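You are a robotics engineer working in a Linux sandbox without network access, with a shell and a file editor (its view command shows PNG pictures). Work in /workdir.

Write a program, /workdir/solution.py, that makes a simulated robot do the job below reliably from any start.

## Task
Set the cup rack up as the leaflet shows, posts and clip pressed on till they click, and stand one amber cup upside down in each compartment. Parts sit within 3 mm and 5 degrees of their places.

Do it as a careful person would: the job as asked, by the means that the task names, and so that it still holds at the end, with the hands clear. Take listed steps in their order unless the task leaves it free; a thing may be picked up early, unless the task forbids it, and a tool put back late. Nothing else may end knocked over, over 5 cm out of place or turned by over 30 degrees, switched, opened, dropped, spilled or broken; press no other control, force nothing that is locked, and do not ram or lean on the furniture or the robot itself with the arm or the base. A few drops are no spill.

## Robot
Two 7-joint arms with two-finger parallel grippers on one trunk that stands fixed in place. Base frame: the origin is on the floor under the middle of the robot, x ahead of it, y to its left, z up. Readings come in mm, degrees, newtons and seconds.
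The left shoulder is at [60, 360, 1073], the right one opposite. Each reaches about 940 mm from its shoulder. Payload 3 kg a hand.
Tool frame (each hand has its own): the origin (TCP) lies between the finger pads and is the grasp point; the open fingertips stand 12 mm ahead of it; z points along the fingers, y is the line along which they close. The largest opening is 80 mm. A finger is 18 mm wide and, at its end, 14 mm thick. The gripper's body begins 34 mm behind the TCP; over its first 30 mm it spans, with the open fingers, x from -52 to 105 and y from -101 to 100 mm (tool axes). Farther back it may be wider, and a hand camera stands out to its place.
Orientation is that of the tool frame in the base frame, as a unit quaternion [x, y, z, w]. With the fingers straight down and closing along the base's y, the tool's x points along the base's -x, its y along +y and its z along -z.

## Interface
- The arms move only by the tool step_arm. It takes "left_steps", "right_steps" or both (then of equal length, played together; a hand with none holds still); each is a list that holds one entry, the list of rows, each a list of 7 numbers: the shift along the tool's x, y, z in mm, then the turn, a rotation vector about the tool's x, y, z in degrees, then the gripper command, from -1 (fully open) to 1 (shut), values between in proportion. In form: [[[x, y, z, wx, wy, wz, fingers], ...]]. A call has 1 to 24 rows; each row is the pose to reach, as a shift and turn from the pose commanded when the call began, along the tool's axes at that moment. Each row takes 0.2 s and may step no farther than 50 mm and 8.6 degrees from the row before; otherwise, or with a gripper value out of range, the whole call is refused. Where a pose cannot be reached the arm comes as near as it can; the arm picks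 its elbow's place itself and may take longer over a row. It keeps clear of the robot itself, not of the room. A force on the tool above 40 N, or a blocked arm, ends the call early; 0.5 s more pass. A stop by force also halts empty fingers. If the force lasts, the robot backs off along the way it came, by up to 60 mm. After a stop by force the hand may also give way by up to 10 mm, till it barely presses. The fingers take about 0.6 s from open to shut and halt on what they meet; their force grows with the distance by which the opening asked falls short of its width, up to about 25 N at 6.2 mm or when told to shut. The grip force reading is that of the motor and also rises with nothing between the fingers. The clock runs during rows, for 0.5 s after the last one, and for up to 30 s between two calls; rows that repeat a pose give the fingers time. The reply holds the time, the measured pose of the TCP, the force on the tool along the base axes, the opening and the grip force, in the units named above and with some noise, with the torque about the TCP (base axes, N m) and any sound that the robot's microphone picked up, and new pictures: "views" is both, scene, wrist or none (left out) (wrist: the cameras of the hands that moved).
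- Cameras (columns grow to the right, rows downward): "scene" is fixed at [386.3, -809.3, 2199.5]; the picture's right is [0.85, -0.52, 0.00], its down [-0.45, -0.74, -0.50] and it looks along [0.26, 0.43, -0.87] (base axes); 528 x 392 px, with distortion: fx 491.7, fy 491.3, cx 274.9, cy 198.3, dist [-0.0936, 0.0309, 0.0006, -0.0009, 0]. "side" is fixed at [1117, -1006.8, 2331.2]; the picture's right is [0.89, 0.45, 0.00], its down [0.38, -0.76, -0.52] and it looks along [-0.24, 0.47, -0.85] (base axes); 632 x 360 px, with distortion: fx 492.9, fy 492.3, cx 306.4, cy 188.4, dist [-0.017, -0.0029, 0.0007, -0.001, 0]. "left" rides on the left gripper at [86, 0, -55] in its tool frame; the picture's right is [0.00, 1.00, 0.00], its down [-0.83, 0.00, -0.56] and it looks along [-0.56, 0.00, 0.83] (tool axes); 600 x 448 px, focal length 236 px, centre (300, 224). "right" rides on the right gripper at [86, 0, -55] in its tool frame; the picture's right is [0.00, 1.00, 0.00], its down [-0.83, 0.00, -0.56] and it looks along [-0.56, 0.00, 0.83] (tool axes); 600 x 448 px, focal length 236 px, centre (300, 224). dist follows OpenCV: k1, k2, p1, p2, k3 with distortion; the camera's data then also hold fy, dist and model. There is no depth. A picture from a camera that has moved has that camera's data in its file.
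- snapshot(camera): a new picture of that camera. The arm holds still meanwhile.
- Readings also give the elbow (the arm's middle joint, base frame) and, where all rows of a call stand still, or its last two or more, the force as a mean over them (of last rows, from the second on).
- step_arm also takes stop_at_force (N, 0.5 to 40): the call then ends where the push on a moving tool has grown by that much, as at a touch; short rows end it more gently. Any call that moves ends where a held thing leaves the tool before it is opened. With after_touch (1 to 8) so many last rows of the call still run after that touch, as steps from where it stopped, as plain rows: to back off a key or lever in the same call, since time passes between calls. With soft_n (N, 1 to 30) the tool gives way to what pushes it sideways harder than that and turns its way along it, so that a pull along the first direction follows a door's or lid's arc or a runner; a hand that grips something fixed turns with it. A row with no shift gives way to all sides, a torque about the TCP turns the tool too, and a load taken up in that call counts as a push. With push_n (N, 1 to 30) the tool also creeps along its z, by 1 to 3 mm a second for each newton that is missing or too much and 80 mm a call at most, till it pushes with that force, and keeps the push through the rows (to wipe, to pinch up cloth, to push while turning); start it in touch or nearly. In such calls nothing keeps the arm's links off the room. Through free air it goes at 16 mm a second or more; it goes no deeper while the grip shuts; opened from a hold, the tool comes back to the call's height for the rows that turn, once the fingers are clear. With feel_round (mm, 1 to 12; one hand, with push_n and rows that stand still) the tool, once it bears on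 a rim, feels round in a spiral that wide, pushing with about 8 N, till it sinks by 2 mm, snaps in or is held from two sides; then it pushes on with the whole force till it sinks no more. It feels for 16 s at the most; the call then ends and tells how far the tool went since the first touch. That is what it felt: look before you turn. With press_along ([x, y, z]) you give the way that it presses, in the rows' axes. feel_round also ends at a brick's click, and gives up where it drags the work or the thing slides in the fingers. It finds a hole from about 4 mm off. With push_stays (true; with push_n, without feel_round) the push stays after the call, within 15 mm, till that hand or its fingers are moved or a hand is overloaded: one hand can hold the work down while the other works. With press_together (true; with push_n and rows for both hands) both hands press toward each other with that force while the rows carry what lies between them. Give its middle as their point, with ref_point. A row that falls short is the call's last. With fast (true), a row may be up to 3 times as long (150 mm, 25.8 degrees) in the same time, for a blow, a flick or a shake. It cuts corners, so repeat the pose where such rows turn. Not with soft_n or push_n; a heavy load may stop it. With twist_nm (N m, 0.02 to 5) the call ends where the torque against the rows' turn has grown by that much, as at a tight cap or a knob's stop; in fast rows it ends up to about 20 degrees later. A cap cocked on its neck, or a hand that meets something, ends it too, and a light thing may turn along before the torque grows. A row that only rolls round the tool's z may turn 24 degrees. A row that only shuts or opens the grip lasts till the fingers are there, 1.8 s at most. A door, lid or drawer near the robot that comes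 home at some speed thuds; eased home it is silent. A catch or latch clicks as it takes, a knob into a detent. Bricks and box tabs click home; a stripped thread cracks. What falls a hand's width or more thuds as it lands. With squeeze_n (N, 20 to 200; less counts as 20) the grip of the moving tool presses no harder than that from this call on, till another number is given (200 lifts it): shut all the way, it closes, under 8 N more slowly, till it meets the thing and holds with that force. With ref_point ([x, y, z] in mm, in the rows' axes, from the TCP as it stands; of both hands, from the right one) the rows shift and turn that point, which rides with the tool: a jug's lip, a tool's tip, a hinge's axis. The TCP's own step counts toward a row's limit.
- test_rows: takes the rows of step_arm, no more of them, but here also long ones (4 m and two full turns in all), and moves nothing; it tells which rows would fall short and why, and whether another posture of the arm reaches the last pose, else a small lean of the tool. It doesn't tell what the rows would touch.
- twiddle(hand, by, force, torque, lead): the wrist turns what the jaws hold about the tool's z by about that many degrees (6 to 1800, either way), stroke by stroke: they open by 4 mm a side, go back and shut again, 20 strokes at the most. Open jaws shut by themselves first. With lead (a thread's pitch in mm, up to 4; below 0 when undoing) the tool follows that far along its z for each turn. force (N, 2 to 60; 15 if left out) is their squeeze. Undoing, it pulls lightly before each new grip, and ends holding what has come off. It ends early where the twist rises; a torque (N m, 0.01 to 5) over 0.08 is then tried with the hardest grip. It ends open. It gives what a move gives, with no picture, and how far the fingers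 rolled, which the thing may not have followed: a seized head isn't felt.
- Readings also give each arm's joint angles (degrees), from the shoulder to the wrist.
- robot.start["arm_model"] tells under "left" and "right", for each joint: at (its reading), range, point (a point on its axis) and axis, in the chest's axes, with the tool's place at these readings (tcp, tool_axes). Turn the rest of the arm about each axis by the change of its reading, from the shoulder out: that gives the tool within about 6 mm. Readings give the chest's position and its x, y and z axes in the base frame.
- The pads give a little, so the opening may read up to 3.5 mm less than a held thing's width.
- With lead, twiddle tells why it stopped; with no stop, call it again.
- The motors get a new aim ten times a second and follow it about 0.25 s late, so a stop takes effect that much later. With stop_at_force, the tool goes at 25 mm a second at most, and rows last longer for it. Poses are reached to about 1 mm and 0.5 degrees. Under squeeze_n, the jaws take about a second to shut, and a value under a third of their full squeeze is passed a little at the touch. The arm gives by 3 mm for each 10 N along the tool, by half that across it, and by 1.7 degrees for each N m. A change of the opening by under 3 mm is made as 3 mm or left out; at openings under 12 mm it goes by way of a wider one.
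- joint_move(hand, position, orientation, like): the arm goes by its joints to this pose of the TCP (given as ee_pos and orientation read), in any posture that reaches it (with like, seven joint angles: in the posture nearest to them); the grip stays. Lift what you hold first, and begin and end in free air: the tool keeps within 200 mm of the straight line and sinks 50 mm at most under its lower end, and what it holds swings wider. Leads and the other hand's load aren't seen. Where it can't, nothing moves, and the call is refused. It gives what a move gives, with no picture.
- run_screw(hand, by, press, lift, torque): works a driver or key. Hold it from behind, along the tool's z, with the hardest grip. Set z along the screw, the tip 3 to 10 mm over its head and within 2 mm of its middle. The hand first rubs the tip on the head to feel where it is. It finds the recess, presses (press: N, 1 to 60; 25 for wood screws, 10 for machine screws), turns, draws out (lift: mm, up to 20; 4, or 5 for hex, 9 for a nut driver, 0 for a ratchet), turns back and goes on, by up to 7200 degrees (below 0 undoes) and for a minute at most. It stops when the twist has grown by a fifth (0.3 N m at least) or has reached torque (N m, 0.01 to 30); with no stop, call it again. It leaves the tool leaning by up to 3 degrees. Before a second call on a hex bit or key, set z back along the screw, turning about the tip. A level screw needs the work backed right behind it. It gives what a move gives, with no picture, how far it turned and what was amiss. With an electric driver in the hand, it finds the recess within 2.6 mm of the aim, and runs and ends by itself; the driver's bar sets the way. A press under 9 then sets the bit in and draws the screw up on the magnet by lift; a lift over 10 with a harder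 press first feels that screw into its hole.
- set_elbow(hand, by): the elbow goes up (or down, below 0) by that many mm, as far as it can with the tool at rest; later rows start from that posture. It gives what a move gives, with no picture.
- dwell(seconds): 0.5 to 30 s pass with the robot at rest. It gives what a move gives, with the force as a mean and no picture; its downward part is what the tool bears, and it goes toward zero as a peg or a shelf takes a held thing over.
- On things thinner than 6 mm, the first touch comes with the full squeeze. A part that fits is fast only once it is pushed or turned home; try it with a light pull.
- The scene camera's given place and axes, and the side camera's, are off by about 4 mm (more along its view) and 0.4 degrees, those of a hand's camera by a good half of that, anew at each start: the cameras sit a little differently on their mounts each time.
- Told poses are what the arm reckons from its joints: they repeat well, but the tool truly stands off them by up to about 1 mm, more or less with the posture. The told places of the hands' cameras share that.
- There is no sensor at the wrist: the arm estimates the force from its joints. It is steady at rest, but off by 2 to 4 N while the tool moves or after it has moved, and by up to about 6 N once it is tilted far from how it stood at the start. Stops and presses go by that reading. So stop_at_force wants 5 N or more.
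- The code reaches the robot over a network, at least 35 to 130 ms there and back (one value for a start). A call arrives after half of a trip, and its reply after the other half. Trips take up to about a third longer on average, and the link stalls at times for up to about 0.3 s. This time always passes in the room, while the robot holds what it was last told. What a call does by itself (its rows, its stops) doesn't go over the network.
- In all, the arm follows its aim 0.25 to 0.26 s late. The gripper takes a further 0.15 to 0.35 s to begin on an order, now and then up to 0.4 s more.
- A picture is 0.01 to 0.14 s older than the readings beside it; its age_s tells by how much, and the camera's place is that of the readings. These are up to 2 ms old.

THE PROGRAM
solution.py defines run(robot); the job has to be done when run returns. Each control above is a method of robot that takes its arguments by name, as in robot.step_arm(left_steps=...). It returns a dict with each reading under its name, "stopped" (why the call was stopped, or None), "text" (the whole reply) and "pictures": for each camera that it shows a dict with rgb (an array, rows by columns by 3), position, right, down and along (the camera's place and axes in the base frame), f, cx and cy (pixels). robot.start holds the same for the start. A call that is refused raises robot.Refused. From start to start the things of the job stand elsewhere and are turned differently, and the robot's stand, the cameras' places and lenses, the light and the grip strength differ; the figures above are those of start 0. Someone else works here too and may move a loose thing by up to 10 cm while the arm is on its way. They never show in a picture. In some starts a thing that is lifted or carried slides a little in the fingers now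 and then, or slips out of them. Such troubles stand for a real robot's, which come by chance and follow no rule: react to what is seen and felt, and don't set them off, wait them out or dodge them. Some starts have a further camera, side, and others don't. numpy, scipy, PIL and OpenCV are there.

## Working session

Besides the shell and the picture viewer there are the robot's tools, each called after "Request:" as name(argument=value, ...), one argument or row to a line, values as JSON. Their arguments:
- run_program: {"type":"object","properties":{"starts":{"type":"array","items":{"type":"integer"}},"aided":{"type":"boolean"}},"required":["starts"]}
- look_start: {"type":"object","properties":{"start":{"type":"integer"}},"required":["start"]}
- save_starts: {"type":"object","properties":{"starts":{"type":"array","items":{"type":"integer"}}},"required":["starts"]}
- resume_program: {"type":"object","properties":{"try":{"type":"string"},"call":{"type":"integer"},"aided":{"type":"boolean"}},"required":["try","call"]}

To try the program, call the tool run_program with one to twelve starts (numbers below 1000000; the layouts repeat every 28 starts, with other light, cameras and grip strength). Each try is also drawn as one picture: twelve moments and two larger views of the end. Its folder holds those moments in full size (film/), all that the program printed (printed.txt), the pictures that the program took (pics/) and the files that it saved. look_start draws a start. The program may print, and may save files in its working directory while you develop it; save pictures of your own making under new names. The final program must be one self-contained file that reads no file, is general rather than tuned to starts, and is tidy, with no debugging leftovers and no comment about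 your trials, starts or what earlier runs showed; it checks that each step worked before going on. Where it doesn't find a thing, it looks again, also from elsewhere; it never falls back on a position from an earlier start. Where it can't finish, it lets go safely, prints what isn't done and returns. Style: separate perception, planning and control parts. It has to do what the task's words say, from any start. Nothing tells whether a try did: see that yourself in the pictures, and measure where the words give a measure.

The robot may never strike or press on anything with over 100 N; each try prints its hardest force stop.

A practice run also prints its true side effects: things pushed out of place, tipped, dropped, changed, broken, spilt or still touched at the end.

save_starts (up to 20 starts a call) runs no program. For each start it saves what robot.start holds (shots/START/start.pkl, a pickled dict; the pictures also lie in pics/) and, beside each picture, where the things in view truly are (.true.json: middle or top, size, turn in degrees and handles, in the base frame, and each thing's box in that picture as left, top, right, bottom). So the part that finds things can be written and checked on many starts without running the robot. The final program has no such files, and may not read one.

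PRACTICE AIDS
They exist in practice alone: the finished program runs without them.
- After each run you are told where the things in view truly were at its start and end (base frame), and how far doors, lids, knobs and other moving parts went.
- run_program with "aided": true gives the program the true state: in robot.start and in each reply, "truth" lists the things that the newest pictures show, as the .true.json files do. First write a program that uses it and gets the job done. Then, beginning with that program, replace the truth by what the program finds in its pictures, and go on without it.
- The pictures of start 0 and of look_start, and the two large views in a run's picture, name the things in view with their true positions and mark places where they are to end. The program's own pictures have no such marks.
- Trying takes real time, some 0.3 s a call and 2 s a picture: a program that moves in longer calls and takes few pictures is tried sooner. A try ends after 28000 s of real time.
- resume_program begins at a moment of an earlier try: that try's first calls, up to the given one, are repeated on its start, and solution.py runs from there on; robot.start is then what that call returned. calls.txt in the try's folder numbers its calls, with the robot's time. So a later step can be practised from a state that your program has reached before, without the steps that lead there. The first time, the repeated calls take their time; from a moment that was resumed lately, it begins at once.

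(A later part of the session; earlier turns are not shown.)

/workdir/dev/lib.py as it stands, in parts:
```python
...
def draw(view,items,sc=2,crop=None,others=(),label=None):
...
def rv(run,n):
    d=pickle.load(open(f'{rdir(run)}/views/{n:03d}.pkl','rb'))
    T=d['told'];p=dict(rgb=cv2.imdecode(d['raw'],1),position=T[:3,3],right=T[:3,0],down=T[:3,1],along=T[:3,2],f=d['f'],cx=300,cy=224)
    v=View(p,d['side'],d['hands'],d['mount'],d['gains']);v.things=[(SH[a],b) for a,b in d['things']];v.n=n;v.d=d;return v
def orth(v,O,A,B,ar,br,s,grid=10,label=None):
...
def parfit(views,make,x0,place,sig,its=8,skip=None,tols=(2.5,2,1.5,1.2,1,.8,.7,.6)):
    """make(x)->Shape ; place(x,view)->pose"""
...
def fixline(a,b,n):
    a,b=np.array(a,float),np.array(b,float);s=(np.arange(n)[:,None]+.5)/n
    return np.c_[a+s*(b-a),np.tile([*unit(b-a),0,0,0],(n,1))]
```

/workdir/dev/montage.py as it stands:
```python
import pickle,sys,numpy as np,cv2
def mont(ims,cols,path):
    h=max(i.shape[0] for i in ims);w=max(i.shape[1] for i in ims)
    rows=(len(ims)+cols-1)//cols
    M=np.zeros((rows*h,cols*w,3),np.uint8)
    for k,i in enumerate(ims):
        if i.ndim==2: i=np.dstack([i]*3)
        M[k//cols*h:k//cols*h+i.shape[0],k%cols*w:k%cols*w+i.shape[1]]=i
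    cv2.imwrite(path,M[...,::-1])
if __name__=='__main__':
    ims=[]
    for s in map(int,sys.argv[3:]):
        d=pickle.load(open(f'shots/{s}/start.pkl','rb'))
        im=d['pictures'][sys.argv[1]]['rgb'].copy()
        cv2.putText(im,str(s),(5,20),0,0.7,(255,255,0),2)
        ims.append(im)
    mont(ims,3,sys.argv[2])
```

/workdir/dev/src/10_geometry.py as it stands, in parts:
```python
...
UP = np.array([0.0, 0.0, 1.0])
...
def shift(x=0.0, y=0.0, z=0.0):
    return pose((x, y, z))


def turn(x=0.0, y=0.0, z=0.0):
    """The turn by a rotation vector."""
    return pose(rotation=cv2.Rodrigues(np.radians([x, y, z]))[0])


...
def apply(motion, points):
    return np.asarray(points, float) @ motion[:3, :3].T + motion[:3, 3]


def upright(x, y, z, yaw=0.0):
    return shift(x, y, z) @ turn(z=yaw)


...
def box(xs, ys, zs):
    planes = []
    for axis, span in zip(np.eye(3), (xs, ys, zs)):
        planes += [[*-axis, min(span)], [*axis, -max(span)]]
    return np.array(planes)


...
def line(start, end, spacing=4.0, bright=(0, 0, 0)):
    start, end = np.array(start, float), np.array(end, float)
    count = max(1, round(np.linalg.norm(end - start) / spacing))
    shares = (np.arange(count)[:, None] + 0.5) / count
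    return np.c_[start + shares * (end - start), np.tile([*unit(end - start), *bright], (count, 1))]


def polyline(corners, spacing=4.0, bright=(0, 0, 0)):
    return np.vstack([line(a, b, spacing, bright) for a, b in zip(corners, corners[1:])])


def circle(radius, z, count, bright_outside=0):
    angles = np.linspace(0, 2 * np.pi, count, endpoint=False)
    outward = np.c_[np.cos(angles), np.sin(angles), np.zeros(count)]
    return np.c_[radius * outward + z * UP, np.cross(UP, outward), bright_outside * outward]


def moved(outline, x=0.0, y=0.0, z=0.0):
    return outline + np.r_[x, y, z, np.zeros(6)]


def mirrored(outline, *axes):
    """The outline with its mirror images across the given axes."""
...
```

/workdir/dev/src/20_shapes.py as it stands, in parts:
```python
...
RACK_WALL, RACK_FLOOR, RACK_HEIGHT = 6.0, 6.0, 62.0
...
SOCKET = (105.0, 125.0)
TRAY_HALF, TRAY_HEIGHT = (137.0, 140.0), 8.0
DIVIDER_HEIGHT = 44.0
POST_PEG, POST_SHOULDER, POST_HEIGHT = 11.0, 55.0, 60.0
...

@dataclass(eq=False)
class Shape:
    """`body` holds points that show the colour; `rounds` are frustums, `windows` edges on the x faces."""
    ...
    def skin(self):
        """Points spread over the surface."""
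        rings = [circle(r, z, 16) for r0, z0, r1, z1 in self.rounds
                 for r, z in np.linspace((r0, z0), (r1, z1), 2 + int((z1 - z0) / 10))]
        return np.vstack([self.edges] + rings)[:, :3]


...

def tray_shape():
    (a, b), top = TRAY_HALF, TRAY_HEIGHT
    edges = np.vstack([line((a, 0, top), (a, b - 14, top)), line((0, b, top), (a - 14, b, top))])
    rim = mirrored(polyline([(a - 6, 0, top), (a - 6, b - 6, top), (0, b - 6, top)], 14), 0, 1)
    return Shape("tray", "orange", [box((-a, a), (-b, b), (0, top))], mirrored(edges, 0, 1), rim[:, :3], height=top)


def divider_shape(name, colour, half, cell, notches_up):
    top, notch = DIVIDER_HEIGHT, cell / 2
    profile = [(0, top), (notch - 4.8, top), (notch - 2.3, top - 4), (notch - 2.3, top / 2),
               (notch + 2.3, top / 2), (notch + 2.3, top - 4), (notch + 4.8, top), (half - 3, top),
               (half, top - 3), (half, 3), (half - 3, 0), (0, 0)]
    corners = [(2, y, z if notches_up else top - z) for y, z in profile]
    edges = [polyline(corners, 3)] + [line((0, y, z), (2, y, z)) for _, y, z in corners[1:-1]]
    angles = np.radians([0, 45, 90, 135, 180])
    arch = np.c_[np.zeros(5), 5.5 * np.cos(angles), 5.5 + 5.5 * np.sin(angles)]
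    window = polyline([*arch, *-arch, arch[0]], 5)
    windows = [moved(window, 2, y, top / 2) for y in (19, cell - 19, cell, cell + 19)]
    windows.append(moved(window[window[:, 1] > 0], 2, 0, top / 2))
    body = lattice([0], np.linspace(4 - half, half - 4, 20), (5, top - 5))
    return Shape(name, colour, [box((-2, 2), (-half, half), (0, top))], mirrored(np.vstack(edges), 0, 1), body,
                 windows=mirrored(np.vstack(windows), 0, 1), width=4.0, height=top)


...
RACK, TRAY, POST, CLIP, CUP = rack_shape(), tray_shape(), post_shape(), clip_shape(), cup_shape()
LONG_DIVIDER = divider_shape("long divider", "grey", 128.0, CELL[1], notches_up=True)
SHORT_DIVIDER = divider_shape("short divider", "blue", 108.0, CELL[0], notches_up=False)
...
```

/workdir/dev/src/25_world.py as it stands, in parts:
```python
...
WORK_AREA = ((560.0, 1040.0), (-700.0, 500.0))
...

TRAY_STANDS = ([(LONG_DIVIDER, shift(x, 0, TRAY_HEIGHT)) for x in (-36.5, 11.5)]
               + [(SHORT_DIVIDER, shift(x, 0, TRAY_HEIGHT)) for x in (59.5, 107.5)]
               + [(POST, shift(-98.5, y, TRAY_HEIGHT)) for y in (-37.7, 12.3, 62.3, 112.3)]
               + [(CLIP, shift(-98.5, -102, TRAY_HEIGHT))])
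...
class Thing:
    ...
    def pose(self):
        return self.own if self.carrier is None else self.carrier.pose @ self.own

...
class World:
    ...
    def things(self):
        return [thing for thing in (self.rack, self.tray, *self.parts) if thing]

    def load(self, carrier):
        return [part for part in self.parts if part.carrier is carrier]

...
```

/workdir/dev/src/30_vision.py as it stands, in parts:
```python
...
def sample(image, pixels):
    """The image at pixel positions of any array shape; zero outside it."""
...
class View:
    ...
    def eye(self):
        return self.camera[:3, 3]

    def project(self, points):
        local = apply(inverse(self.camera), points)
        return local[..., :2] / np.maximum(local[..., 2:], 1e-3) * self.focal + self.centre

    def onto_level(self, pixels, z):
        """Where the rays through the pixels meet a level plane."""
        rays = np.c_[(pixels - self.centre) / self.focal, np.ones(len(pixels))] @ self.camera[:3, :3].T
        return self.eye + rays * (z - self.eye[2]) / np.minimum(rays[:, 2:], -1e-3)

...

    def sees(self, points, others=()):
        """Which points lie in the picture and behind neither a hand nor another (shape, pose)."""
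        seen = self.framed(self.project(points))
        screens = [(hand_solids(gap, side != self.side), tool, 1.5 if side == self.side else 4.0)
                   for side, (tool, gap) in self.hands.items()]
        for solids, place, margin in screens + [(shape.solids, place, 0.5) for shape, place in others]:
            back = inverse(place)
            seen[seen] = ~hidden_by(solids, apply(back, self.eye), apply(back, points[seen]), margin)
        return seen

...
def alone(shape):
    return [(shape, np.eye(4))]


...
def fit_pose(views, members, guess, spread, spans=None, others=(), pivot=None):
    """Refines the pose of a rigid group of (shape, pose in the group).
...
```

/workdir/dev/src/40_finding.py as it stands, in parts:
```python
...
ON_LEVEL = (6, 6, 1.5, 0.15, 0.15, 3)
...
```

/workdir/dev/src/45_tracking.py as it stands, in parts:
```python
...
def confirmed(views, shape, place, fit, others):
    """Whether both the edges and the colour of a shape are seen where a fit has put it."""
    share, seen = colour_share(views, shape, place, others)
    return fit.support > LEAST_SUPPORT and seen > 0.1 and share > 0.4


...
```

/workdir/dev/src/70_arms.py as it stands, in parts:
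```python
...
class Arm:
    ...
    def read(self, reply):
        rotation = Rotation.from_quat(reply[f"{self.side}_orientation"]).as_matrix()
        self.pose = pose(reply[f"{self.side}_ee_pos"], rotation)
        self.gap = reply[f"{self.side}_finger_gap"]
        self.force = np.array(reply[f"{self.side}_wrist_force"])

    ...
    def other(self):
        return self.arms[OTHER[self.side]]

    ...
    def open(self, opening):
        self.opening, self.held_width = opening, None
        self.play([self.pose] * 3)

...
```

Request:
run_program(
  starts=[1,2,3],
  aided=true,
)

```text
start 1: the program ran to its end; ended at 1067 s after 675 calls; force stops 1, the hardest at 46 N; side effects: none; picture: runs/009_start1/film.png
truly, at the start (base frame, mm): cup rack middle [799.0, -142.0, 771.0], turned -90.0 degrees; long divider middle [767.0, 209.0, 770.0], turned -106.0 degrees; long divider middle [813.0, 196.0, 770.0], turned -106.0 degrees; short divider middle [860.0, 183.0, 770.0], turned -106.0 degrees; short divider middle [906.0, 170.0, 770.0], turned -106.0 degrees; amber cup middle [855.0, -336.0, 796.0], turned -90.0 degrees; amber cup middle [855.0, -420.0, 796.0], turned -90.0 degrees; amber cup middle [855.0, -504.0, 796.0], turned -90.0 degrees; amber cup middle [775.0, -336.0, 796.0], turned -90.0 degrees; amber cup middle [775.0, -420.0, 796.0], turned -90.0 degrees; amber cup middle [775.0, -504.0, 796.0], turned -90.0 degrees; amber cup middle [695.0, -336.0, 796.0], turned -90.0 degrees; amber cup middle [695.0, -420.0, 796.0], turned -90.0 degrees; amber cup middle [695.0, -504.0, 796.0], turned -90.0 degrees; stacking post middle [739.0, 334.0, 778.0], turned -106.0 degrees; stacking post middle [725.0, 286.0, 778.0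], turned -106.0 degrees
truly, at the end (base frame, mm): cup rack middle [799.0, -113.0, 771.0], turned -92.0 degrees; long divider middle [835.0, -114.0, 768.0], turned -93.0 degrees; long divider middle [763.0, -111.0, 768.0], turned -92.0 degrees; short divider middle [801.0, -70.0, 768.0], turned 178.0 degrees; short divider middle [792.0, -134.0, 792.0], turned -72.0 degrees; amber cup middle [855.0, -336.0, 796.0], turned -90.0 degrees; amber cup middle [855.0, -420.0, 796.0], turned -90.0 degrees; amber cup middle [855.0, -504.0, 796.0], turned -90.0 degrees; amber cup middle [876.0, -205.0, 799.0], turned -103.0 degrees; amber cup middle [881.0, -102.0, 792.0], turned -137.0 degrees; amber cup middle [819.0, -17.0, 805.0], turned -44.0 degrees; amber cup middle [882.0, -34.0, 792.0], turned -26.0 degrees; amber cup middle [729.0, -189.0, 793.0], turned 40.0 degrees; amber cup middle [878.0, -152.0, 810.0], turned 151.0 degrees; stacking post middle [948.0, -93.0, 749.0], turned -142.0 degrees; stacking post middle [909.0, 7.0, 821.0], turned -172.0 degrees
79 _f near long divider the long divider does not go in
88 _f near long divider no long divider can be taken
126 _f left short divider the short divider does not go in
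166 _f left short divider the short divider does not go in
175 _f right short divider no short divider can be taken
181 _f right short divider no short divider can be taken
198 _f far right post the rack is not where it was
240 _f far right post the post does not go in
281 _f far left post the post does not go in
297 _f far left post stopped in row 13 (left hand): the force on the tool passed its limit at 46 N (the readings are from after the stop); the commanded pose is now the measured one
306 _f near left post no post can be taken
312 _f near left post no post can be taken
318 _f near right post no post can be taken
324 _f near right post no post can be taken
359 _f clip the clip does not go in
368 _f clip no clip can be taken
381 _f far left cup the right hand lost its load
433 _f far middle cup the cup does not go in
451 _f far middle cup the rack is not where it was
491 _f far right cup the cup does not go in
502 _f far right cup the cup is not where it was
542 _f middle left cup the cup does not go in
561 _f middle left cup the rack is not where it was
571 _f middle middle cup the cup is not where it was
580 _f middle middle cup the cup is not where it was
589 _f middle right cup the cup is not where it was
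598 _f middle right cup the cup is not where it was
607 _f near left cup the cup is not where it was
616 _f near left cup the cup is not where it was
625 _f near middle cup the cup is not where it was
634 _f near middle cup the cup is not where it was
643 _f near right cup the cup is not where it was
652 _f near right cup the cup is not where it was

start 2: the program ran to its end; ended at 1029 s after 660 calls; force stops 2, the hardest at 47 N; side effects: none; picture: runs/009_start2/film.png
truly, at the start (base frame, mm): cup rack middle [766.0, -137.0, 771.0], turned -87.0 degrees; long divider middle [743.0, 197.0, 770.0], turned -88.0 degrees; long divider middle [791.0, 199.0, 770.0], turned -88.0 degrees; short divider middle [839.0, 200.0, 770.0], turned -88.0 degrees; short divider middle [887.0, 202.0, 770.0], turned -88.0 degrees; amber cup middle [855.0, -336.0, 796.0], turned -90.0 degrees; amber cup middle [855.0, -420.0, 796.0], turned -90.0 degrees; amber cup middle [855.0, -504.0, 796.0], turned -90.0 degrees; amber cup middle [775.0, -336.0, 796.0], turned -90.0 degrees; amber cup middle [775.0, -420.0, 796.0], turned -90.0 degrees; amber cup middle [775.0, -504.0, 796.0], turned -90.0 degrees; amber cup middle [695.0, -336.0, 796.0], turned -90.0 degrees; amber cup middle [695.0, -420.0, 796.0], turned -90.0 degrees; amber cup middle [695.0, -504.0, 796.0], turned -90.0 degrees; stacking post middle [678.0, 307.0, 778.0], turned -88.0 degrees; stacking post middle [680.0, 257.0, 778.0], turned -88.0 degrees
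truly, at the end (base frame, mm): cup rack middle [769.0, -126.0, 771.0], turned -107.0 degrees; long divider middle [738.0, 217.0, 770.0], turned -88.0 degrees; long divider middle [734.0, -115.0, 768.0], turned -107.0 degrees; short divider middle [781.0, -85.0, 768.0], turned 163.0 degrees; short divider middle [770.0, -56.0, 786.0], turned 165.0 degrees; amber cup middle [671.0, -186.0, 792.0], turned -53.0 degrees; amber cup middle [855.0, -420.0, 796.0], turned -90.0 degrees; amber cup middle [855.0, -504.0, 796.0], turned -90.0 degrees; amber cup middle [767.0, 145.0, 778.0], turned -5.0 degrees; amber cup middle [967.0, -274.0, 766.0], turned -104.0 degrees; amber cup middle [845.0, -65.0, 787.0], turned -106.0 degrees; amber cup middle [768.0, -125.0, 792.0], turned -129.0 degrees; amber cup middle [797.0, -212.0, 772.0], turned -51.0 degrees; amber cup middle [834.0, -143.0, 792.0], turned -63.0 degrees; stacking post middle [906.0, -38.0, 823.0], turned -114.0 degrees; stacking post middle [820.0, 30.0, 749.0], turned 19.0 degrees
32 _f far long divider no long divider can be taken
40 _f far long divider no long divider can be taken
53 _f near long divider the left hand lost its load
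92 _f near long divider the long divider does not go in
132 _f left short divider the short divider does not go in
172 _f left short divider the short divider does not go in
181 _f right short divider no short divider can be taken
187 _f right short divider no short divider can be taken
225 _f far right post the post does not go in
242 _f far right post stopped in row 12 (right hand): the force on the tool passed its limit at 40 N (the readings are from after the stop); the commanded pose is now the measured one
260 _f far left post the rack is not where it was
300 _f far left post the post does not go in
309 _f near left post no post can be taken
315 _f near left post no post can be taken
321 _f near right post no post can be taken
327 _f near right post no post can be taken
364 _f clip the clip does not go in
373 _f clip no clip can be taken
411 _f far left cup the cup does not go in
427 _f far left cup the right arm fell short
481 _f far right cup the cup does not go in
503 _f far right cup stopped in row 3 (right hand): the force on the tool passed its limit at 47 N (the readings are from after the stop); the commanded pose is now the measured one
518 _f middle left cup the right arm fell short
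528 _f middle left cup the cup is not where it was
537 _f middle middle cup the cup is not where it was
564 _f middle right cup no cup can be taken
580 _f middle right cup the rack is not where it was
592 _f near left cup the cup is not where it was
599 _f near left cup no cup can be taken
608 _f near middle cup the cup is not where it was
617 _f near middle cup the cup is not where it was

start 3: the program ran to its end; ended at 1242 s after 777 calls; force stops 1, the hardest at 41 N; side effects: none; picture: runs/009_start3/film.png
truly, at the start (base frame, mm): cup rack middle [797.0, -124.0, 771.0], turned -95.0 degrees; long divider middle [729.0, 200.0, 770.0], turned -87.0 degrees; long divider middle [777.0, 202.0, 770.0], turned -87.0 degrees; short divider middle [825.0, 204.0, 770.0], turned -87.0 degrees; short divider middle [873.0, 206.0, 770.0], turned -87.0 degrees; amber cup middle [852.0, -331.0, 796.0], turned -89.0 degrees; amber cup middle [854.0, -415.0, 796.0], turned -89.0 degrees; amber cup middle [856.0, -499.0, 796.0], turned -89.0 degrees; amber cup middle [772.0, -332.0, 796.0], turned -89.0 degrees; amber cup middle [774.0, -416.0, 796.0], turned -89.0 degrees; amber cup middle [776.0, -500.0, 796.0], turned -89.0 degrees; amber cup middle [692.0, -334.0, 796.0], turned -89.0 degrees; amber cup middle [694.0, -418.0, 796.0], turned -89.0 degrees; amber cup middle [696.0, -502.0, 796.0], turned -89.0 degrees; stacking post middle [662.0, 309.0, 778.0], turned -87.0 degrees; stacking post middle [665.0, 259.0, 778.0], turned -87.0 degrees
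truly, at the end (base frame, mm): cup rack middle [689.0, -115.0, 771.0], turned -108.0 degrees; long divider middle [724.0, -127.0, 768.0], turned -108.0 degrees; long divider middle [655.0, -105.0, 768.0], turned -108.0 degrees; short divider middle [702.0, -74.0, 768.0], turned 162.0 degrees; short divider middle [700.0, -86.0, 795.0], turned 179.0 degrees; amber cup middle [645.0, -6.0, 804.0], turned -61.0 degrees; amber cup middle [593.0, -158.0, 792.0], turned -160.0 degrees; amber cup middle [849.0, -525.0, 796.0], turned -92.0 degrees; amber cup middle [675.0, -191.0, 771.0], turned -30.0 degrees; amber cup middle [787.0, -39.0, 798.0], turned -124.0 degrees; amber cup middle [727.0, -26.0, 792.0], turned 2.0 degrees; amber cup middle [774.0, -133.0, 813.0], turned -76.0 degrees; amber cup middle [815.0, 46.0, 790.0], turned 10.0 degrees; amber cup middle [742.0, -205.0, 771.0], turned -7.0 degrees; stacking post middle [780.0, -84.0, 755.0], turned 63.0 degrees; stacking post middle [827.0, -28.0, 821.0], turned -123.0 degrees
79 _f near long divider the long divider does not go in
88 _f near long divider no long divider can be taken
126 _f left short divider the short divider does not go in
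166 _f left short divider the short divider does not go in
175 _f right short divider no short divider can be taken
181 _f right short divider no short divider can be taken
219 _f far right post the post does not go in
246 _f far right post stopped in row 7 (right hand): the force on the tool passed its limit at 41 N (the readings are from after the stop); the commanded pose is now the measured one
275 _f far left post the rack is not where it was
297 _f far left post the rack is not where it was
306 _f near left post no post can be taken
312 _f near left post no post can be taken
318 _f near right post no post can be taken
324 _f near right post no post can be taken
339 _f clip the clip is not seen in the hand
348 _f clip no clip can be taken
356 _f far left cup the cup is not where it was
395 _f far left cup the cup does not go in
434 _f far middle cup the cup does not go in
452 _f far middle cup the rack is not where it was
492 _f far right cup the cup does not go in
532 _f far right cup the cup does not go in
552 _f middle left cup the rack is not where it was
570 _f middle left cup the rack is not where it was
588 _f middle middle cup the rack is not where it was
599 _f middle middle cup the cup is not where it was
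637 _f middle right cup the cup does not go in
648 _f middle right cup the cup is not where it was
665 _f near left cup the rack is not where it was
706 _f near left cup the cup does not go in
718 _f near middle cup the cup is not where it was
732 _f near middle cup the left arm fell short
744 _f near right cup the cup is not where it was
751 _f near right cup no cup can be taken
765 push  the rack is not where it was
```

```bash
cd /workdir/runs; sed -n '/== near long/,/TROUBLE/p' 009_start1/log.txt | head -42 | cut -c1-140; tail -1 009_start1/log.txt; grep -h "^#" 009_start[123]/log.txt | grep -v look | awk '{print $1,$2,$3}' | grep -B1 "^#1 " 
```

```text
== near long divider
   plan left cost 0.94 lean 0.13 roll -93.55 -50.96 spare 116.54 32.95 cpu 0.01
#48 t99 w119 take/go L [731.4 220.9 837.8] g 19.2 F [-0.3 -1.2  0.4]  
#49 look L attempt/take
    ok tray [719.4 223.3 741. ] -15.4 d [-0.  -0.5  0.6  0.1  0.2 -0. ] s 0.47 1206 c 0.99 0.16
    ok long divider [730.5 220.8 749.2] -15.4 d [-0.1  0.6  0.3 -0.   0.1 -0.1] s 0.68 219 c 1.0 0.9
#50 t103 w122 take/feel L [730.6 220.4 789.3] g 19.2 F [ 0.7 -0.4  1.2]  
#51 t105 w125 grip/open L [730.6 220.5 789.4] g 3.1 F [ 0.7 -0.4  1.3]  
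#52 t106 w128 attempt/rise L [730.2 220.4 814. ] g 3.1 F [-0.7  0.4 -0.1]  
#53 t109 w131 attempt/go R [ 469.6 -429.4  990.9] g 79.8 F [-0.8  1.8 -0.1]  
#54 t114 w137 attempt/go L [ 659.9 -123.1  853.1] g 3.1 F [ 0.2  0.3 -0.4]  
#55 t116 w140 attempt/go R [ 557.4 -253.   936.9] g 79.8 F [-2.1 -1.4 -0.2]  
#56 look L insert/both_views
#57 look R insert/both_views
    ok rack [ 694.9 -122.2  739.9] 0.4 d [ 0.1  0.9 -0.5 -0.  -0.   0.2] s 0.58 844 c 0.99 0.84
    ok rack [ 694.9 -122.8  740.4] 0.2 d [ 0.1  0.3  0.  -0.1  0.1  0.1] s 0.61 882 c 1.0 0.42
    ok long divider [ 658.7 -123.6  812.6] 0.3 d [-0.8 -0.2  0.1  1.2  0.  -0.1] s 0.55 494 c 1.0 0.75
#58 t121 w150 insert/feel L [ 658.7 -122.3  787.5] g 3.1 F [-1.2 -0.5  1. ]  20 (left hand): the force on the tool changed by as much as was
#59 t124 w155 attempt/insert L [ 658.8 -122.1  852.5] g 3.1 F [ 0.3  1.3 -0.7]  
#60 look L insert/both_views
#61 look R insert/both_views
    ok rack [ 695.  -122.4  740.2] 0.4 d [ 0.   0.4 -0.1 -0.  -0.   0.2] s 0.57 846 c 0.98 0.84
    ok rack [ 695.  -122.8  740.6] 0.2 d [ 0.  -0.   0.2 -0.1  0.1 -0. ] s 0.61 883 c 1.0 0.42
    ok long divider [ 658.5 -122.9  812.3] 0.3 d [-0.2 -0.1 -0.1  0.1  0.1  0. ] s 0.51 487 c 1.0 0.75
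#62 t130 w164 insert/feel L [ 658.7 -122.2  787.5] g 3.1 F [ 0.1 -0.3  1.5]  20 (left hand): the force on the tool changed by as much as was
#63 t133 w169 attempt/insert L [ 659.1 -121.6  852.5] g 3.1 F [-1.4  0.6 -1. ]  
#64 look L insert/both_views
#65 look R insert/both_views
    ok rack [ 695.  -122.4  740.2] 0.4 d [ 0.1  0.4 -0.2 -0.  -0.   0.2] s 0.56 846 c 0.98 0.84
    ok rack [ 694.9 -122.8  740.5] 0.2 d [-0.  -0.   0.1 -0.1  0.1  0. ] s 0.61 885 c 1.0 0.42
    ok long divider [ 658.9 -122.2  812.2] 0.3 d [ 0.2 -0.1  0.1 -0.1  0.2 -0. ] s 0.52 487 c 1.0 0.75
#66 t139 w177 insert/feel L [ 658.9 -123.1  787.4] g 3.1 F [-0.3 -0.2 -0.8]  20 (left hand): the force on the tool changed by as much as was
#67 t142 w182 attempt/insert L [ 658.5 -122.5  852.4] g 3.1 F [ 0.1  0.1 -0.7]  
#68 look L insert/both_views
#69 look R insert/both_views
    ok rack [ 695.1 -122.4  740.3] 0.4 d [ 0.2  0.4 -0.1 -0.  -0.   0.2] s 0.58 846 c 0.99 0.84
    ok rack [ 695.3 -122.9  740.5] 0.2 d [ 0.4 -0.1  0.1 -0.1  0.1 -0. ] s 0.61 886 c 0.99 0.42
    ok long divider [ 658.9 -123.1  812.1] 0.3 d [-0.1  0.5  0.   0.1 -0.   0.1] s 0.51 485 c 1.0 0.72
#70 t147 w191 insert/feel L [ 659.2 -122.5  787.4] g 3.1 F [-0.5  0.1 -0.3]  20 (left hand): the force on the tool changed by as much as was
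#71 t151 w195 attempt/insert L [ 659.  -122.4  852.5] g 3.1 F [ 0.4 -0.5  0.6]  
#72 look L insert/both_views
#73 look R insert/both_views
#675 look R overviews
#1 t5 w3
--
#674 t1067 w1612
#1 t5 w3
--
#659 t1029 w1497
#1 t5 w3
```

```bash
cd /workdir/runs; c() { sed -n "/^#$2 /,/^#$3 /p" 009_start$1/log.txt | cut -c1-150; echo; }; c 2 28 32; c 2 49 53; c 1 378 381; c 1 194 198;  c 1 198 199 | sed -n 2,4p; c 2 424 427; c 2 516 518; c 3 730 732; c 3 337 340; c 3 355 357
```

```text
#28 t60 w63 grip/open L [743.2 196.5 789.1] g 3.2 F [-0.6 -0.5  2.3]  
#29 t62 w70 attempt/drag L [682.4 195.4 789.3] g 3.2 F [ 2.1 -0.5  0. ]  
#30 t64 w72 drag/open L [681.9 195.2 789.2] g 19.2 F [-1.3  0.5  0.2]  
#31 t65 w75 drag/rise L [682.1 195.6 858.2] g 19.2 F [ 0.1 -0.2  1.1]  
#32 look L attempt/drag

#49 t87 w96 take/feel L [682.1 196.1 789.5] g 19.2 F [-0.6 -0.6  1.1]  
#50 t89 w99 grip/open L [682.6 195.4 789.4] g 3.2 F [-0.7  0.1  0.6]  
#51 t90 w102 attempt/rise L [682.8 195.6 814.6] g 3.2 F [ 1.  0. -1.]  
#52 t93 w105 attempt/go R [ 470.4 -430.4  989.9] g 80.0 F [-1.7  0.6 -0.4]  
#53 t94 w106 attempt/go L [682.5 195.6 847. ] g 0.0 F [ 1.  -1.   0.6]  3 (left hand): the held thing left the tool

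#378 t628 w869 grip/open R [ 775.2 -503.5  830.9] g 45.9 F [-1.2 -0.3  0.1]  
#379 t630 w872 attempt/rise R [ 775.2 -503.5  855.8] g 45.9 F [-0.5  0.2 -1.9]  
#380 t633 w877 attempt/go L [469.2 430.7 990.5] g 80.0 F [-0.6  0.   0.8]  
#381 t635 w879 attempt/go R [ 774.7 -500.7  937.7] g 0.0 F [-0.7  0.1  0.1]  6 (right hand): the held thing left the tool

#194 t360 w487 attempt/go R [703.   -2.9 865.2] g 17.1 F [-2.4 -0.2 -0.3]  
#195 t364 w493 attempt/go R [ 800.8 -248.6  862.5] g 17.1 F [-1.   1.2  0.6]  
#196 t368 w500 attempt/go L [781.2 -29.9 971. ] g 79.6 F [ 0.3  1.5 -0.3]  
#197 look R insert/both_views
#198 look L insert/both_views

    NO rack [ 703.9 -125.9  739.8] 0.9 d [ 6.4 -2.2 -0.6  0.  -0.   0.7] s 0.08 1090 c 0.59 0.72
TROUBLE the rack is not where it was
#199 look L attempt
#424 t659 w927 grip/open R [ 774.8 -503.8  832.3] g 47.2 F [-1.  -0.1  0.7]  
#425 t660 w930 attempt/rise R [ 774.9 -503.7  857.7] g 47.2 F [-1.1  1.1 -0.8]  
#426 t664 w934 attempt/go R [ 782.2 -289.1  939.5] g 47.2 F [ 0.2 -1.7 -0.2]  
#427 t667 w939 attempt/go R [788.5 -61.8 912.4] g 48.2 F [-5.9  0.9 25.2]  

#516 t810 w1163 attempt/rise R [ 775.3 -336.   857.2] g 46.0 F [-3.1  0.1 -0.8]  
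#517 t813 w1169 attempt/go L [469.8 430.2 990.7] g 79.8 F [-0.9 -0.3 -0.4]  
#518 t818 w1178 attempt/go R [720.3 -54.4 910.8] g 46.2 F [ 3.3  7.5 24. ]  

#730 t1175 w1775 grip/open L [642.8  -8.3 827.3] g 45.9 F [ 0.5 -1.6 -0.4]  
#731 t1177 w1779 attempt/rise L [643.   -7.9 851.6] g 45.9 F [-1.6  0.  -2.2]  
#732 t1179 w1782 attempt/go L [634.1 -40.7 898.8] g 45.1 F [0.2 0.2 0.1]  

#337 t567 w814 attempt/go R [ 517.3 -389.5  981.8] g 79.9 F [-1.9 -0.5  2. ]  
#338 look L insert/both_views
#339 look R insert/both_views
    ok rack [ 738.4 -163.2  737.4] -11.5 d [ 0.2 -2.1 -2.1 -0.3 -0.  -0.9] s 0.25 907 c 0.71 0.64
    ok rack [ 737.1 -160.4  739.6] -10.8 d [-1.6  0.5  0.2 -0.2 -0.1 -0.2] s 0.36 672 c 1.0 0.25
    NO clip [ 628.2 -137.2  822.8] -10.6 d [  7.7  -0.4 -10.3   0.7  -7.6  -0. ] s 0.17 155 c 0.76 0.8
TROUBLE the clip is not seen in the hand
#340 look L attempt

#355 t588 w842 take/go R [ 693.2 -418.4  883.1] g 62.2 F [-0.8 -1.   1.2]  
#356 look R attempt/take
    NO cup [ 697.2 -415.6  751. ] -0.0 d [ 2.7  2.2  0.1 -0.   0.  -0. ] s 0.05 152 c 0.58 1.0
TROUBLE the cup is not where it was
#357 look L attempt
```

```bash
cd /workdir/dev; cat >> lib.py <<'EOF'
def show(run,ns,cols=2,sc=1,overlay=True,path='/tmp/a.png'):
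    ims=[]
    for n in ns:
        v=rv(*n) if isinstance(n,tuple) else rv(run,n);ims.append(draw(v,v.things if overlay else [],sc,label=n))
    mont(ims,cols,path)
EOF
ls ../runs/009_start2/views | awk '$1>"053"&&$1<"066"' | tr '\n' ' '; ls ../runs/009_start1/views | awk '$1>"380"&&$1<"395"' | tr '\n' ' '; python3 -c "
from lib import *
show(0,[((9,2),54),((9,1),198),((9,1),383),((9,3),356),((9,3),338),((9,3),339)],overlay=False)"
```

```text
054.pkl 057.pkl 059.pkl 061.pkl 063.pkl 382.pkl 383.pkl 386.pkl 388.pkl 390.pkl 
```

View /tmp/a.png

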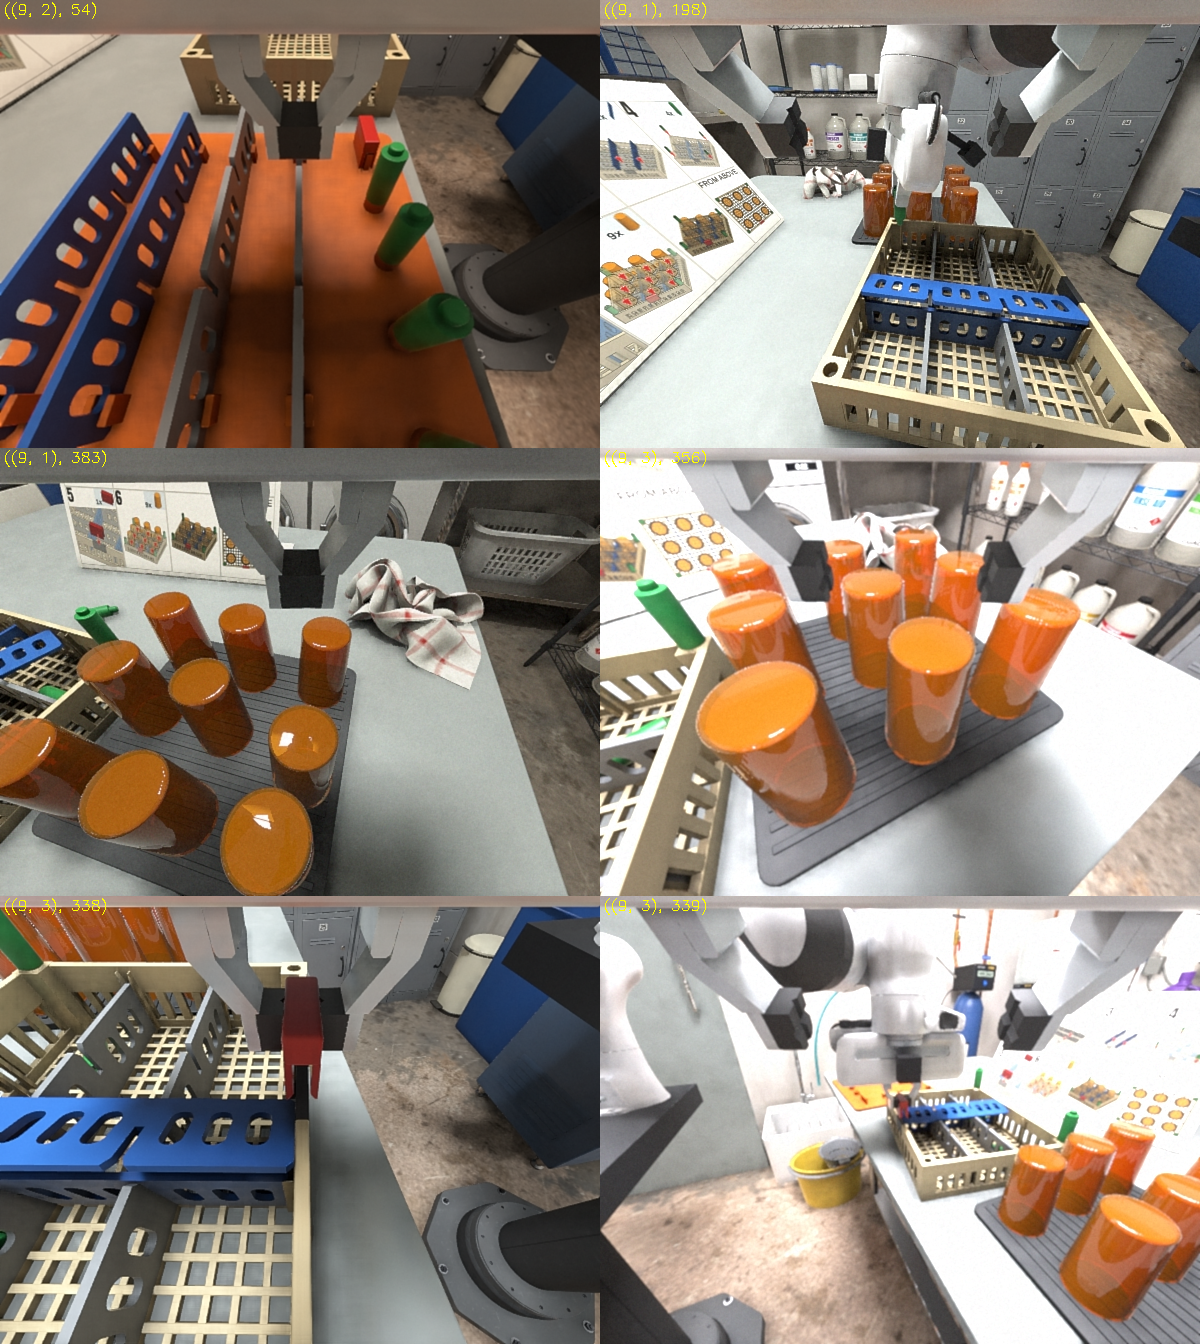

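```bash
cd /workdir/dev; grep -n -A1 "look L attempt/push" ../runs/009_start1/log.txt | cut -c1-140; cat > /tmp/a.py <<'EOF'
from lib import *
import re
ns=[int(m) for m in re.findall(r'#(\d+) look L attempt/push',open('../runs/009_start1/log.txt').read())]
ims=[]
for n,z in ((ns[1],8),(ns[1],22)):
    v=rv((9,1),n);T,f=fit_pose([v],alone(TRAY),v.things[1][1],ON_LEVEL,(9,9,0,0,0,3));print(T[:3,3],f.support)
    ims.append(orth(v,apply(T,(0,0,z)),-T[:3,1],T[:3,0],(-150,150),(-150,150),2,20))
mont(ims,2,'/tmp/a.png')
EOF
python3 - < /tmp/a.py
```

```text
1362:#661 look L attempt/push
1363-    ok tray [717.8 223.1 740.3] -15.6 d [-1.2 -0.5 -0.1  0.  -0.1 -0.3] s 0.77 200 c 1.0 0.83
--
1367:#665 look L attempt/push
1368-    ok tray [799.3 201.2 740.1] -15.2 d [-2.7 -0.5 -0.3 -0.1 -0.1  0.4] s 0.68 191 c 1.0 0.76
[799.28 201.18 740.08] 0.6778282883489567
[799.28 201.18 740.08] 0.6778282883489567
```

View /tmp/a.png

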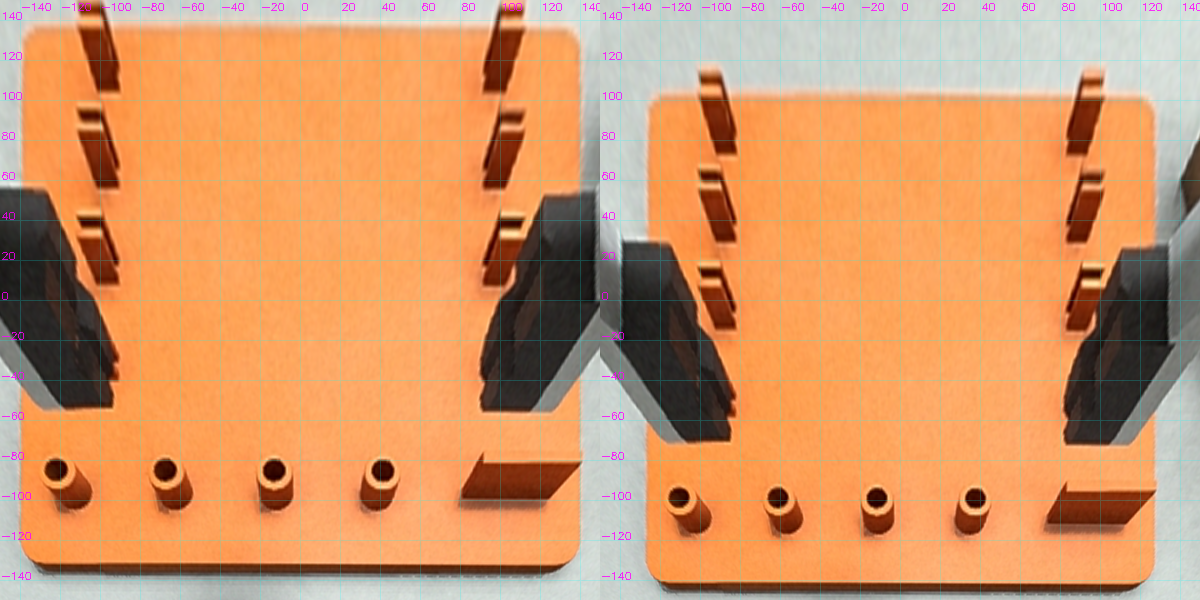

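```bash
cd /workdir/dev; cat > /tmp/a.py <<'EOF'
from lib import *
import re
vs=[]
for s in (1,2,3):
    for n in [int(m) for m in re.findall(r'#(\d+) look L (?:survey/overviews|attempt/take|attempt/drag)',open(f'../runs/009_start{s}/log.txt').read())][:12]:
        v=rv((9,s),n)
        if len(v.things)<12 or v.things[1][0] is not TRAY: continue
        T=v.things[1][1];mem=alone(TRAY)+[(a,o) for a,o in TRAY_STANDS if any(np.linalg.norm((T@o-p)[:3,3])<5 for _,p in v.things)]
        if len(mem)<6: continue
        v.T,f=fit_pose([v],mem[1:],T,(3,3,.3,.1,.1,1),(3,3,0,0,0,1));vs.append(v)
print(len(vs))
def make(x):
    n,f,l,r=x[:4];z=7.6
    e=np.vstack([fixline((n,-120,z),(n,120,z),40),fixline((f,-120,z),(f,120,z),40),fixline((-120,l,z),(120,l,z),40),fixline((-120,r,z),(120,r,z),40)])
    return Shape('tray','orange',[],e)
print(parfit(vs,make,[-134,134,140,-140],lambda x,v:v.T,[3]*4))
v=rv((9,1),665);T=upright(799.28,201.18,740.1,-15.2)@shift(2)
v2=rv((9,1),661);T2=v2.things[1][1]
ims=[orth(v,apply(T,(-101.5,0,0)),-T[:3,1],UP,(20,140),(0,35),5,5),orth(v,apply(T,(54.5,0,0)),-T[:3,1],UP,(20,140),(0,35),5,5)]
mont(ims,2,'/tmp/a.png')
EOF
python3 - < /tmp/a.py
```

```text
15
(array([-133.05,  135.99,  139.86, -140.04]), np.float64(0.7278234435288193), 645, array([0.06, 0.05, 0.22, 0.2 ]))
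```

View /tmp/a.png

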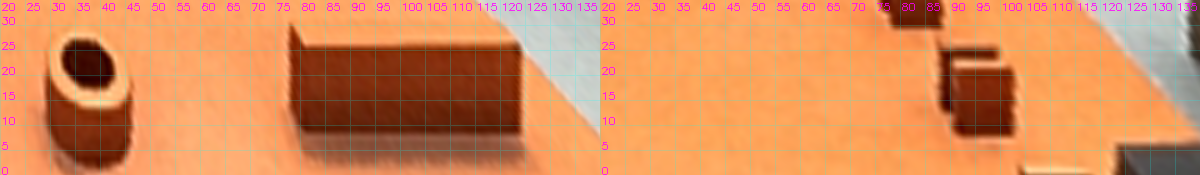

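```bash
cd /workdir/dev; python3 - <<'EOF'
p='src/20_shapes.py';s=open(p).read()
s=s.replace("TRAY_HALF, TRAY_HEIGHT = (137.0, 140.0), 8.0","""TRAY_HALF, TRAY_HEIGHT = (134.7, 140.0), 8.0
FORK_ROWS, FRONT_ROW, RINGS, RIB = (-38.0, 10.0, 58.0, 106.0), -100.0, (-38.0, 12.0, 62.0, 112.0), -102.0""")
a=s.index("def tray_shape");b=s.index("def divider_shape")
s=s[:a]+'''def tray_shape():
    """A plate with forks for the dividers, rings for the posts and a rib for the clip."""
    (a, b), top = TRAY_HALF, TRAY_HEIGHT
    edges = [mirrored(np.vstack([line((a, 0, top), (a, b - 14, top)), line((0, b, top), (a - 14, b, top))]), 0, 1)]
    edges += [moved(circle(8, top + POST_PEG, 8), FRONT_ROW, y) for y in RINGS]
    edges += [moved(line((0, -23, 18), (0, 23, 18), 6), FRONT_ROW + x, RIB, top) for x in (-3, 3)]
    edges += [moved(mirrored(line((5, 88, 14), (5, 104, 14), 5), 0, 1), x, 0, top) for x in FORK_ROWS]
    rim = mirrored(polyline([(a - 6, 0, top), (a - 6, b - 6, top), (0, b - 6, top)], 14), 0, 1)
    return Shape("tray", "orange", [box((-a, a), (-b, b), (0, top))], np.vstack(edges), rim[:, :3], height=top)


'''+s[b:]
open(p,'w').write(s)
p='src/25_world.py';s=open(p).read()
a=s.index("TRAY_STANDS =");b=s.index("@dataclass(eq=False)\nclass Thing")
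s=s[:a]+'''TRAY_STANDS = ([(LONG_DIVIDER, shift(x, 0, TRAY_HEIGHT)) for x in FORK_ROWS[:2]]
               + [(SHORT_DIVIDER, shift(x, 0, TRAY_HEIGHT)) for x in FORK_ROWS[2:]]
               + [(POST, shift(FRONT_ROW, y, TRAY_HEIGHT)) for y in RINGS]
               + [(CLIP, shift(FRONT_ROW, RIB, TRAY_HEIGHT))])


'''+s[b:]
open(p,'w').write(s)
p='src/30_vision.py';s=open(p).read()
s=s.replace("def sees(self, points, others=()):","def sees(self, points, others=(), halo=0.5):").replace("(shape.solids, place, 0.5) for shape","(shape.solids, place, halo) for shape")
open(p,'w').write(s)
EOF
cat > src/42_strays.py <<'EOF'
# ======================================================================================
# Perception: finding a part that may lie in any way
# ======================================================================================

LOOKALIKES = {"amber": ("amber", "orange"), "red": ("red", "amber")}


def in_work_area(points):
    return np.all([(points[:, k] > low) & (points[:, k] < high) for k, (low, high) in enumerate(WORK_AREA)], axis=0)


def stray_distances(view, colour, level, others):
    """For each pixel, how far it is from one that has the colour and shows neither a hand nor a known thing."""
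    mask = view.mask("slate" if colour == "grey" else colour)[::2, ::2] > 0.5
    rows, columns = np.nonzero(mask)
    spots = view.onto_level(2 * np.c_[columns, rows], level)
    alike = [(shape, place) for shape, place in others if shape.colour in LOOKALIKES.get(colour, (colour,))]
    mask[rows, columns] = view.sees(spots, alike, halo=3.0)
    distances = 2 * cv2.distanceTransform(np.uint8(~mask), cv2.DIST_L2, 5)
    return cv2.resize(np.minimum(distances, 999), view.raw.shape[1::-1])


def flips(shape):
    """The turns about a shape's middle that change its silhouette little."""
    return [shift(z=shape.height / 2) @ turn(y=angle) @ shift(z=-shape.height / 2) for angle in (0, 180)]


def stray_guesses(views, shape, level, others, random):
    """Poses that lay a shape on stray pixels of its colour in all views: a random search from many beginnings."""
    closeness = [1 / (1 + stray_distances(view, shape.colour, level, others) / 3) for view in views]
    points = shape.skin[random.choice(len(shape.skin), 60)] - shape.height / 2 * UP

    def rate(middles, turns):
        placed = middles[:, None] + points @ turns.as_matrix().transpose(0, 2, 1)
        foot = placed[..., 2].min(axis=1) - level
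        scores = np.mean([sample(near, view.project(placed)) for view, near in zip(views, closeness)], axis=(0, 2))
        return (scores - 0.02 * np.abs(foot - np.clip(foot, 0, RACK_HEIGHT))) * in_work_area(middles)

    middles = [np.zeros((0, 3))]
    for view, near in zip(views, closeness):
        pixels = np.argwhere(near > 0.9)[:, ::-1]
        for height in (8, 25, 45, 65) if len(pixels) else ():
            middles.append(view.onto_level(random.choice(pixels, 600), level + height))
    middles = np.vstack(middles)
    if not len(middles):
        return []
    angles = np.c_[random.uniform(0, 360, len(middles)), random.choice([0, 30, 60, 90, 90], len(middles))]
    turns = Rotation.from_euler("ZY", angles, degrees=True)
    for count, spacing, scales in ((80, 15, (14, 10, 7, 7, 5)), (12, 8, (5, 4, 3, 3, 2, 2, 1.5, 1, 1)), (5, 8, ())):
        kept = spread_best(middles, rate(middles, turns), count, spacing)
        middles, turns = middles[kept], turns[kept]
        for scale in scales:
            brood = 1500 // len(kept)
            parents = np.repeat(np.arange(len(kept)), brood)
            steps = random.normal(0, scale, (len(parents), 6)) * random.integers(0, 2, (len(parents), 6))
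            steps[::brood] = 0
            arms = np.linalg.norm(np.cross(points[:, None], np.eye(3)), axis=2).mean(axis=0)
            middles, turns = middles[parents] + steps[:, :3], turns[parents] * Rotation.from_rotvec(steps[:, 3:] / arms)
            best = rate(middles, turns).reshape(-1, brood).argmax(axis=1) + brood * np.arange(len(kept))
            middles, turns = middles[best], turns[best]
    return [pose(middle, rotation) @ shift(z=-shape.height / 2) for middle, rotation in zip(middles, turns.as_matrix())]


def spread_best(points, scores, count, spacing):
    """The indices of the best points that keep a distance from each other."""
    kept, left = [], np.argsort(-scores)
    while len(left) and len(kept) < count:
        kept.append(left[0])
        left = left[np.linalg.norm(points[left] - points[left[0]], axis=1) > spacing]
    return kept


def fit_free(views, shape, guess, others):
    """Fits a pose that may be off in every way, or the wrong way round."""
    results = []
    for place in (guess @ flip for flip in flips(shape)):
        for spans in ((6, 6, 8, 0, 0, 0), (3, 0, 3, 0, 14, 0), (3, 0.3 * np.ptp(shape.skin[:, 1]), 0, 0, 0, 0),
                      (3, 3, 3, 0, 0, 0)):
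            place, fit = fit_pose(views, alone(shape), place, (5, 5, 5, 6, 8, 6), spans, others,
                                  place @ shift(z=shape.height / 2))
        results.append((place, fit))
    return max(results, key=lambda result: result[1].support)


def find_stray(views, shape, level, others):
    """The pose of a part that is not among the other (shape, pose), or None."""
    guesses = stray_guesses(views, shape, level, others, np.random.default_rng(0))
    results = [fit_free(views, shape, guess, others) for guess in guesses]
    for place, fit in sorted(results, key=lambda result: -result[1].support * np.sqrt(result[1].edges)):
        if confirmed(views, shape, place, fit, others):
            return place
    return None


EOF
cat > /tmp/a.py <<'EOF'
from lib import *
import re
for s in (1,2,3):
    ns=[int(m) for m in re.findall(r'#(\d+) look . attempt/overviews',open(f'../runs/009_start{s}/log.txt').read())][::2]
    last=None
    for n in ns:
        T=pickle.load(open(f'../runs/009_start{s}/views/{n:03d}.pkl','rb'))['truth']
        cur=[(t['name'][-4:],[int(c) for c in t['centre']],t['tilt']) for t in T if t['tilt']>8]
        new=[c for c in cur if not any(c[0]==l[0] and abs(c[2]-l[2])<10 and np.linalg.norm(np.subtract(c[1],l[1]))<40 for l in last or [])]
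        if new: print(s,n,new)
        last=(last or [])+new
EOF
python3 - < /tmp/a.py
```

```text
1 173 [('ider', [697, -69, 809], 37)]
1 205 [('ider', [721, -125, 797], 105)]
1 304 [('post', [910, -123, 749], 90)]
1 366 [('ider', [717, -145, 792], 90)]
1 440 [(' cup', [802, -123, 813], 59)]
1 458 [(' cup', [801, -163, 810], 54)]
1 498 [(' cup', [801, -214, 799], 21)]
1 549 [(' cup', [736, -27, 806], 58)]
1 567 [(' cup', [669, -185, 793], 130)]
2 179 [('ider', [697, -64, 797], 107)]
2 418 [('ider', [712, -75, 781], 90), (' cup', [799, -64, 804], 18)]
2 434 [(' cup', [719, -75, 806], 72)]
2 488 [(' cup', [780, -229, 799], 22)]
2 509 [(' cup', [967, -274, 766], 93), (' cup', [755, -221, 771], 92)]
2 524 [(' cup', [710, 124, 778], 88)]
2 569 [(' cup', [758, -75, 787], 73)]
2 587 [('ider', [608, -6, 786], 90), (' cup', [683, -14, 787], 73), (' cup', [634, -160, 771], 92), ('post', [788, 19, 749], 90)]
3 173 [('ider', [695, -91, 809], 40)]
3 226 [('ider', [694, -98, 797], 105)]
3 253 [('ider', [720, -138, 797], 104)]
3 304 [('post', [818, -114, 755], 90)]
3 402 [(' cup', [822, -77, 799], 31)]
3 441 [(' cup', [798, -185, 848], 9)]
3 459 [(' cup', [796, -101, 826], 57), (' cup', [786, -226, 795], 56)]
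3 499 [('ider', [732, -135, 796], 91), (' cup', [760, -251, 818], 48), (' cup', [802, -204, 771], 92)]
3 539 [(' cup', [722, -202, 792], 180)]
3 559 [('ider', [726, -95, 795], 89), (' cup', [702, -145, 797], 148), (' cup', [799, 46, 791], 163)]
3 595 [(' cup', [675, -190, 771], 93), (' cup', [788, -39, 798], 20), (' cup', [724, -102, 822], 92), (' cup', [774, -132, 813], 50), (' cup', [742, -205, 771], 93), ('post', [780, -84, 755], 90)]
3 644 [(' cup', [593, -158, 792], 180)]
3 672 [(' cup', [727, -26, 792], 180)]
3 739 [(' cup', [645, -6, 804], 54)]
```

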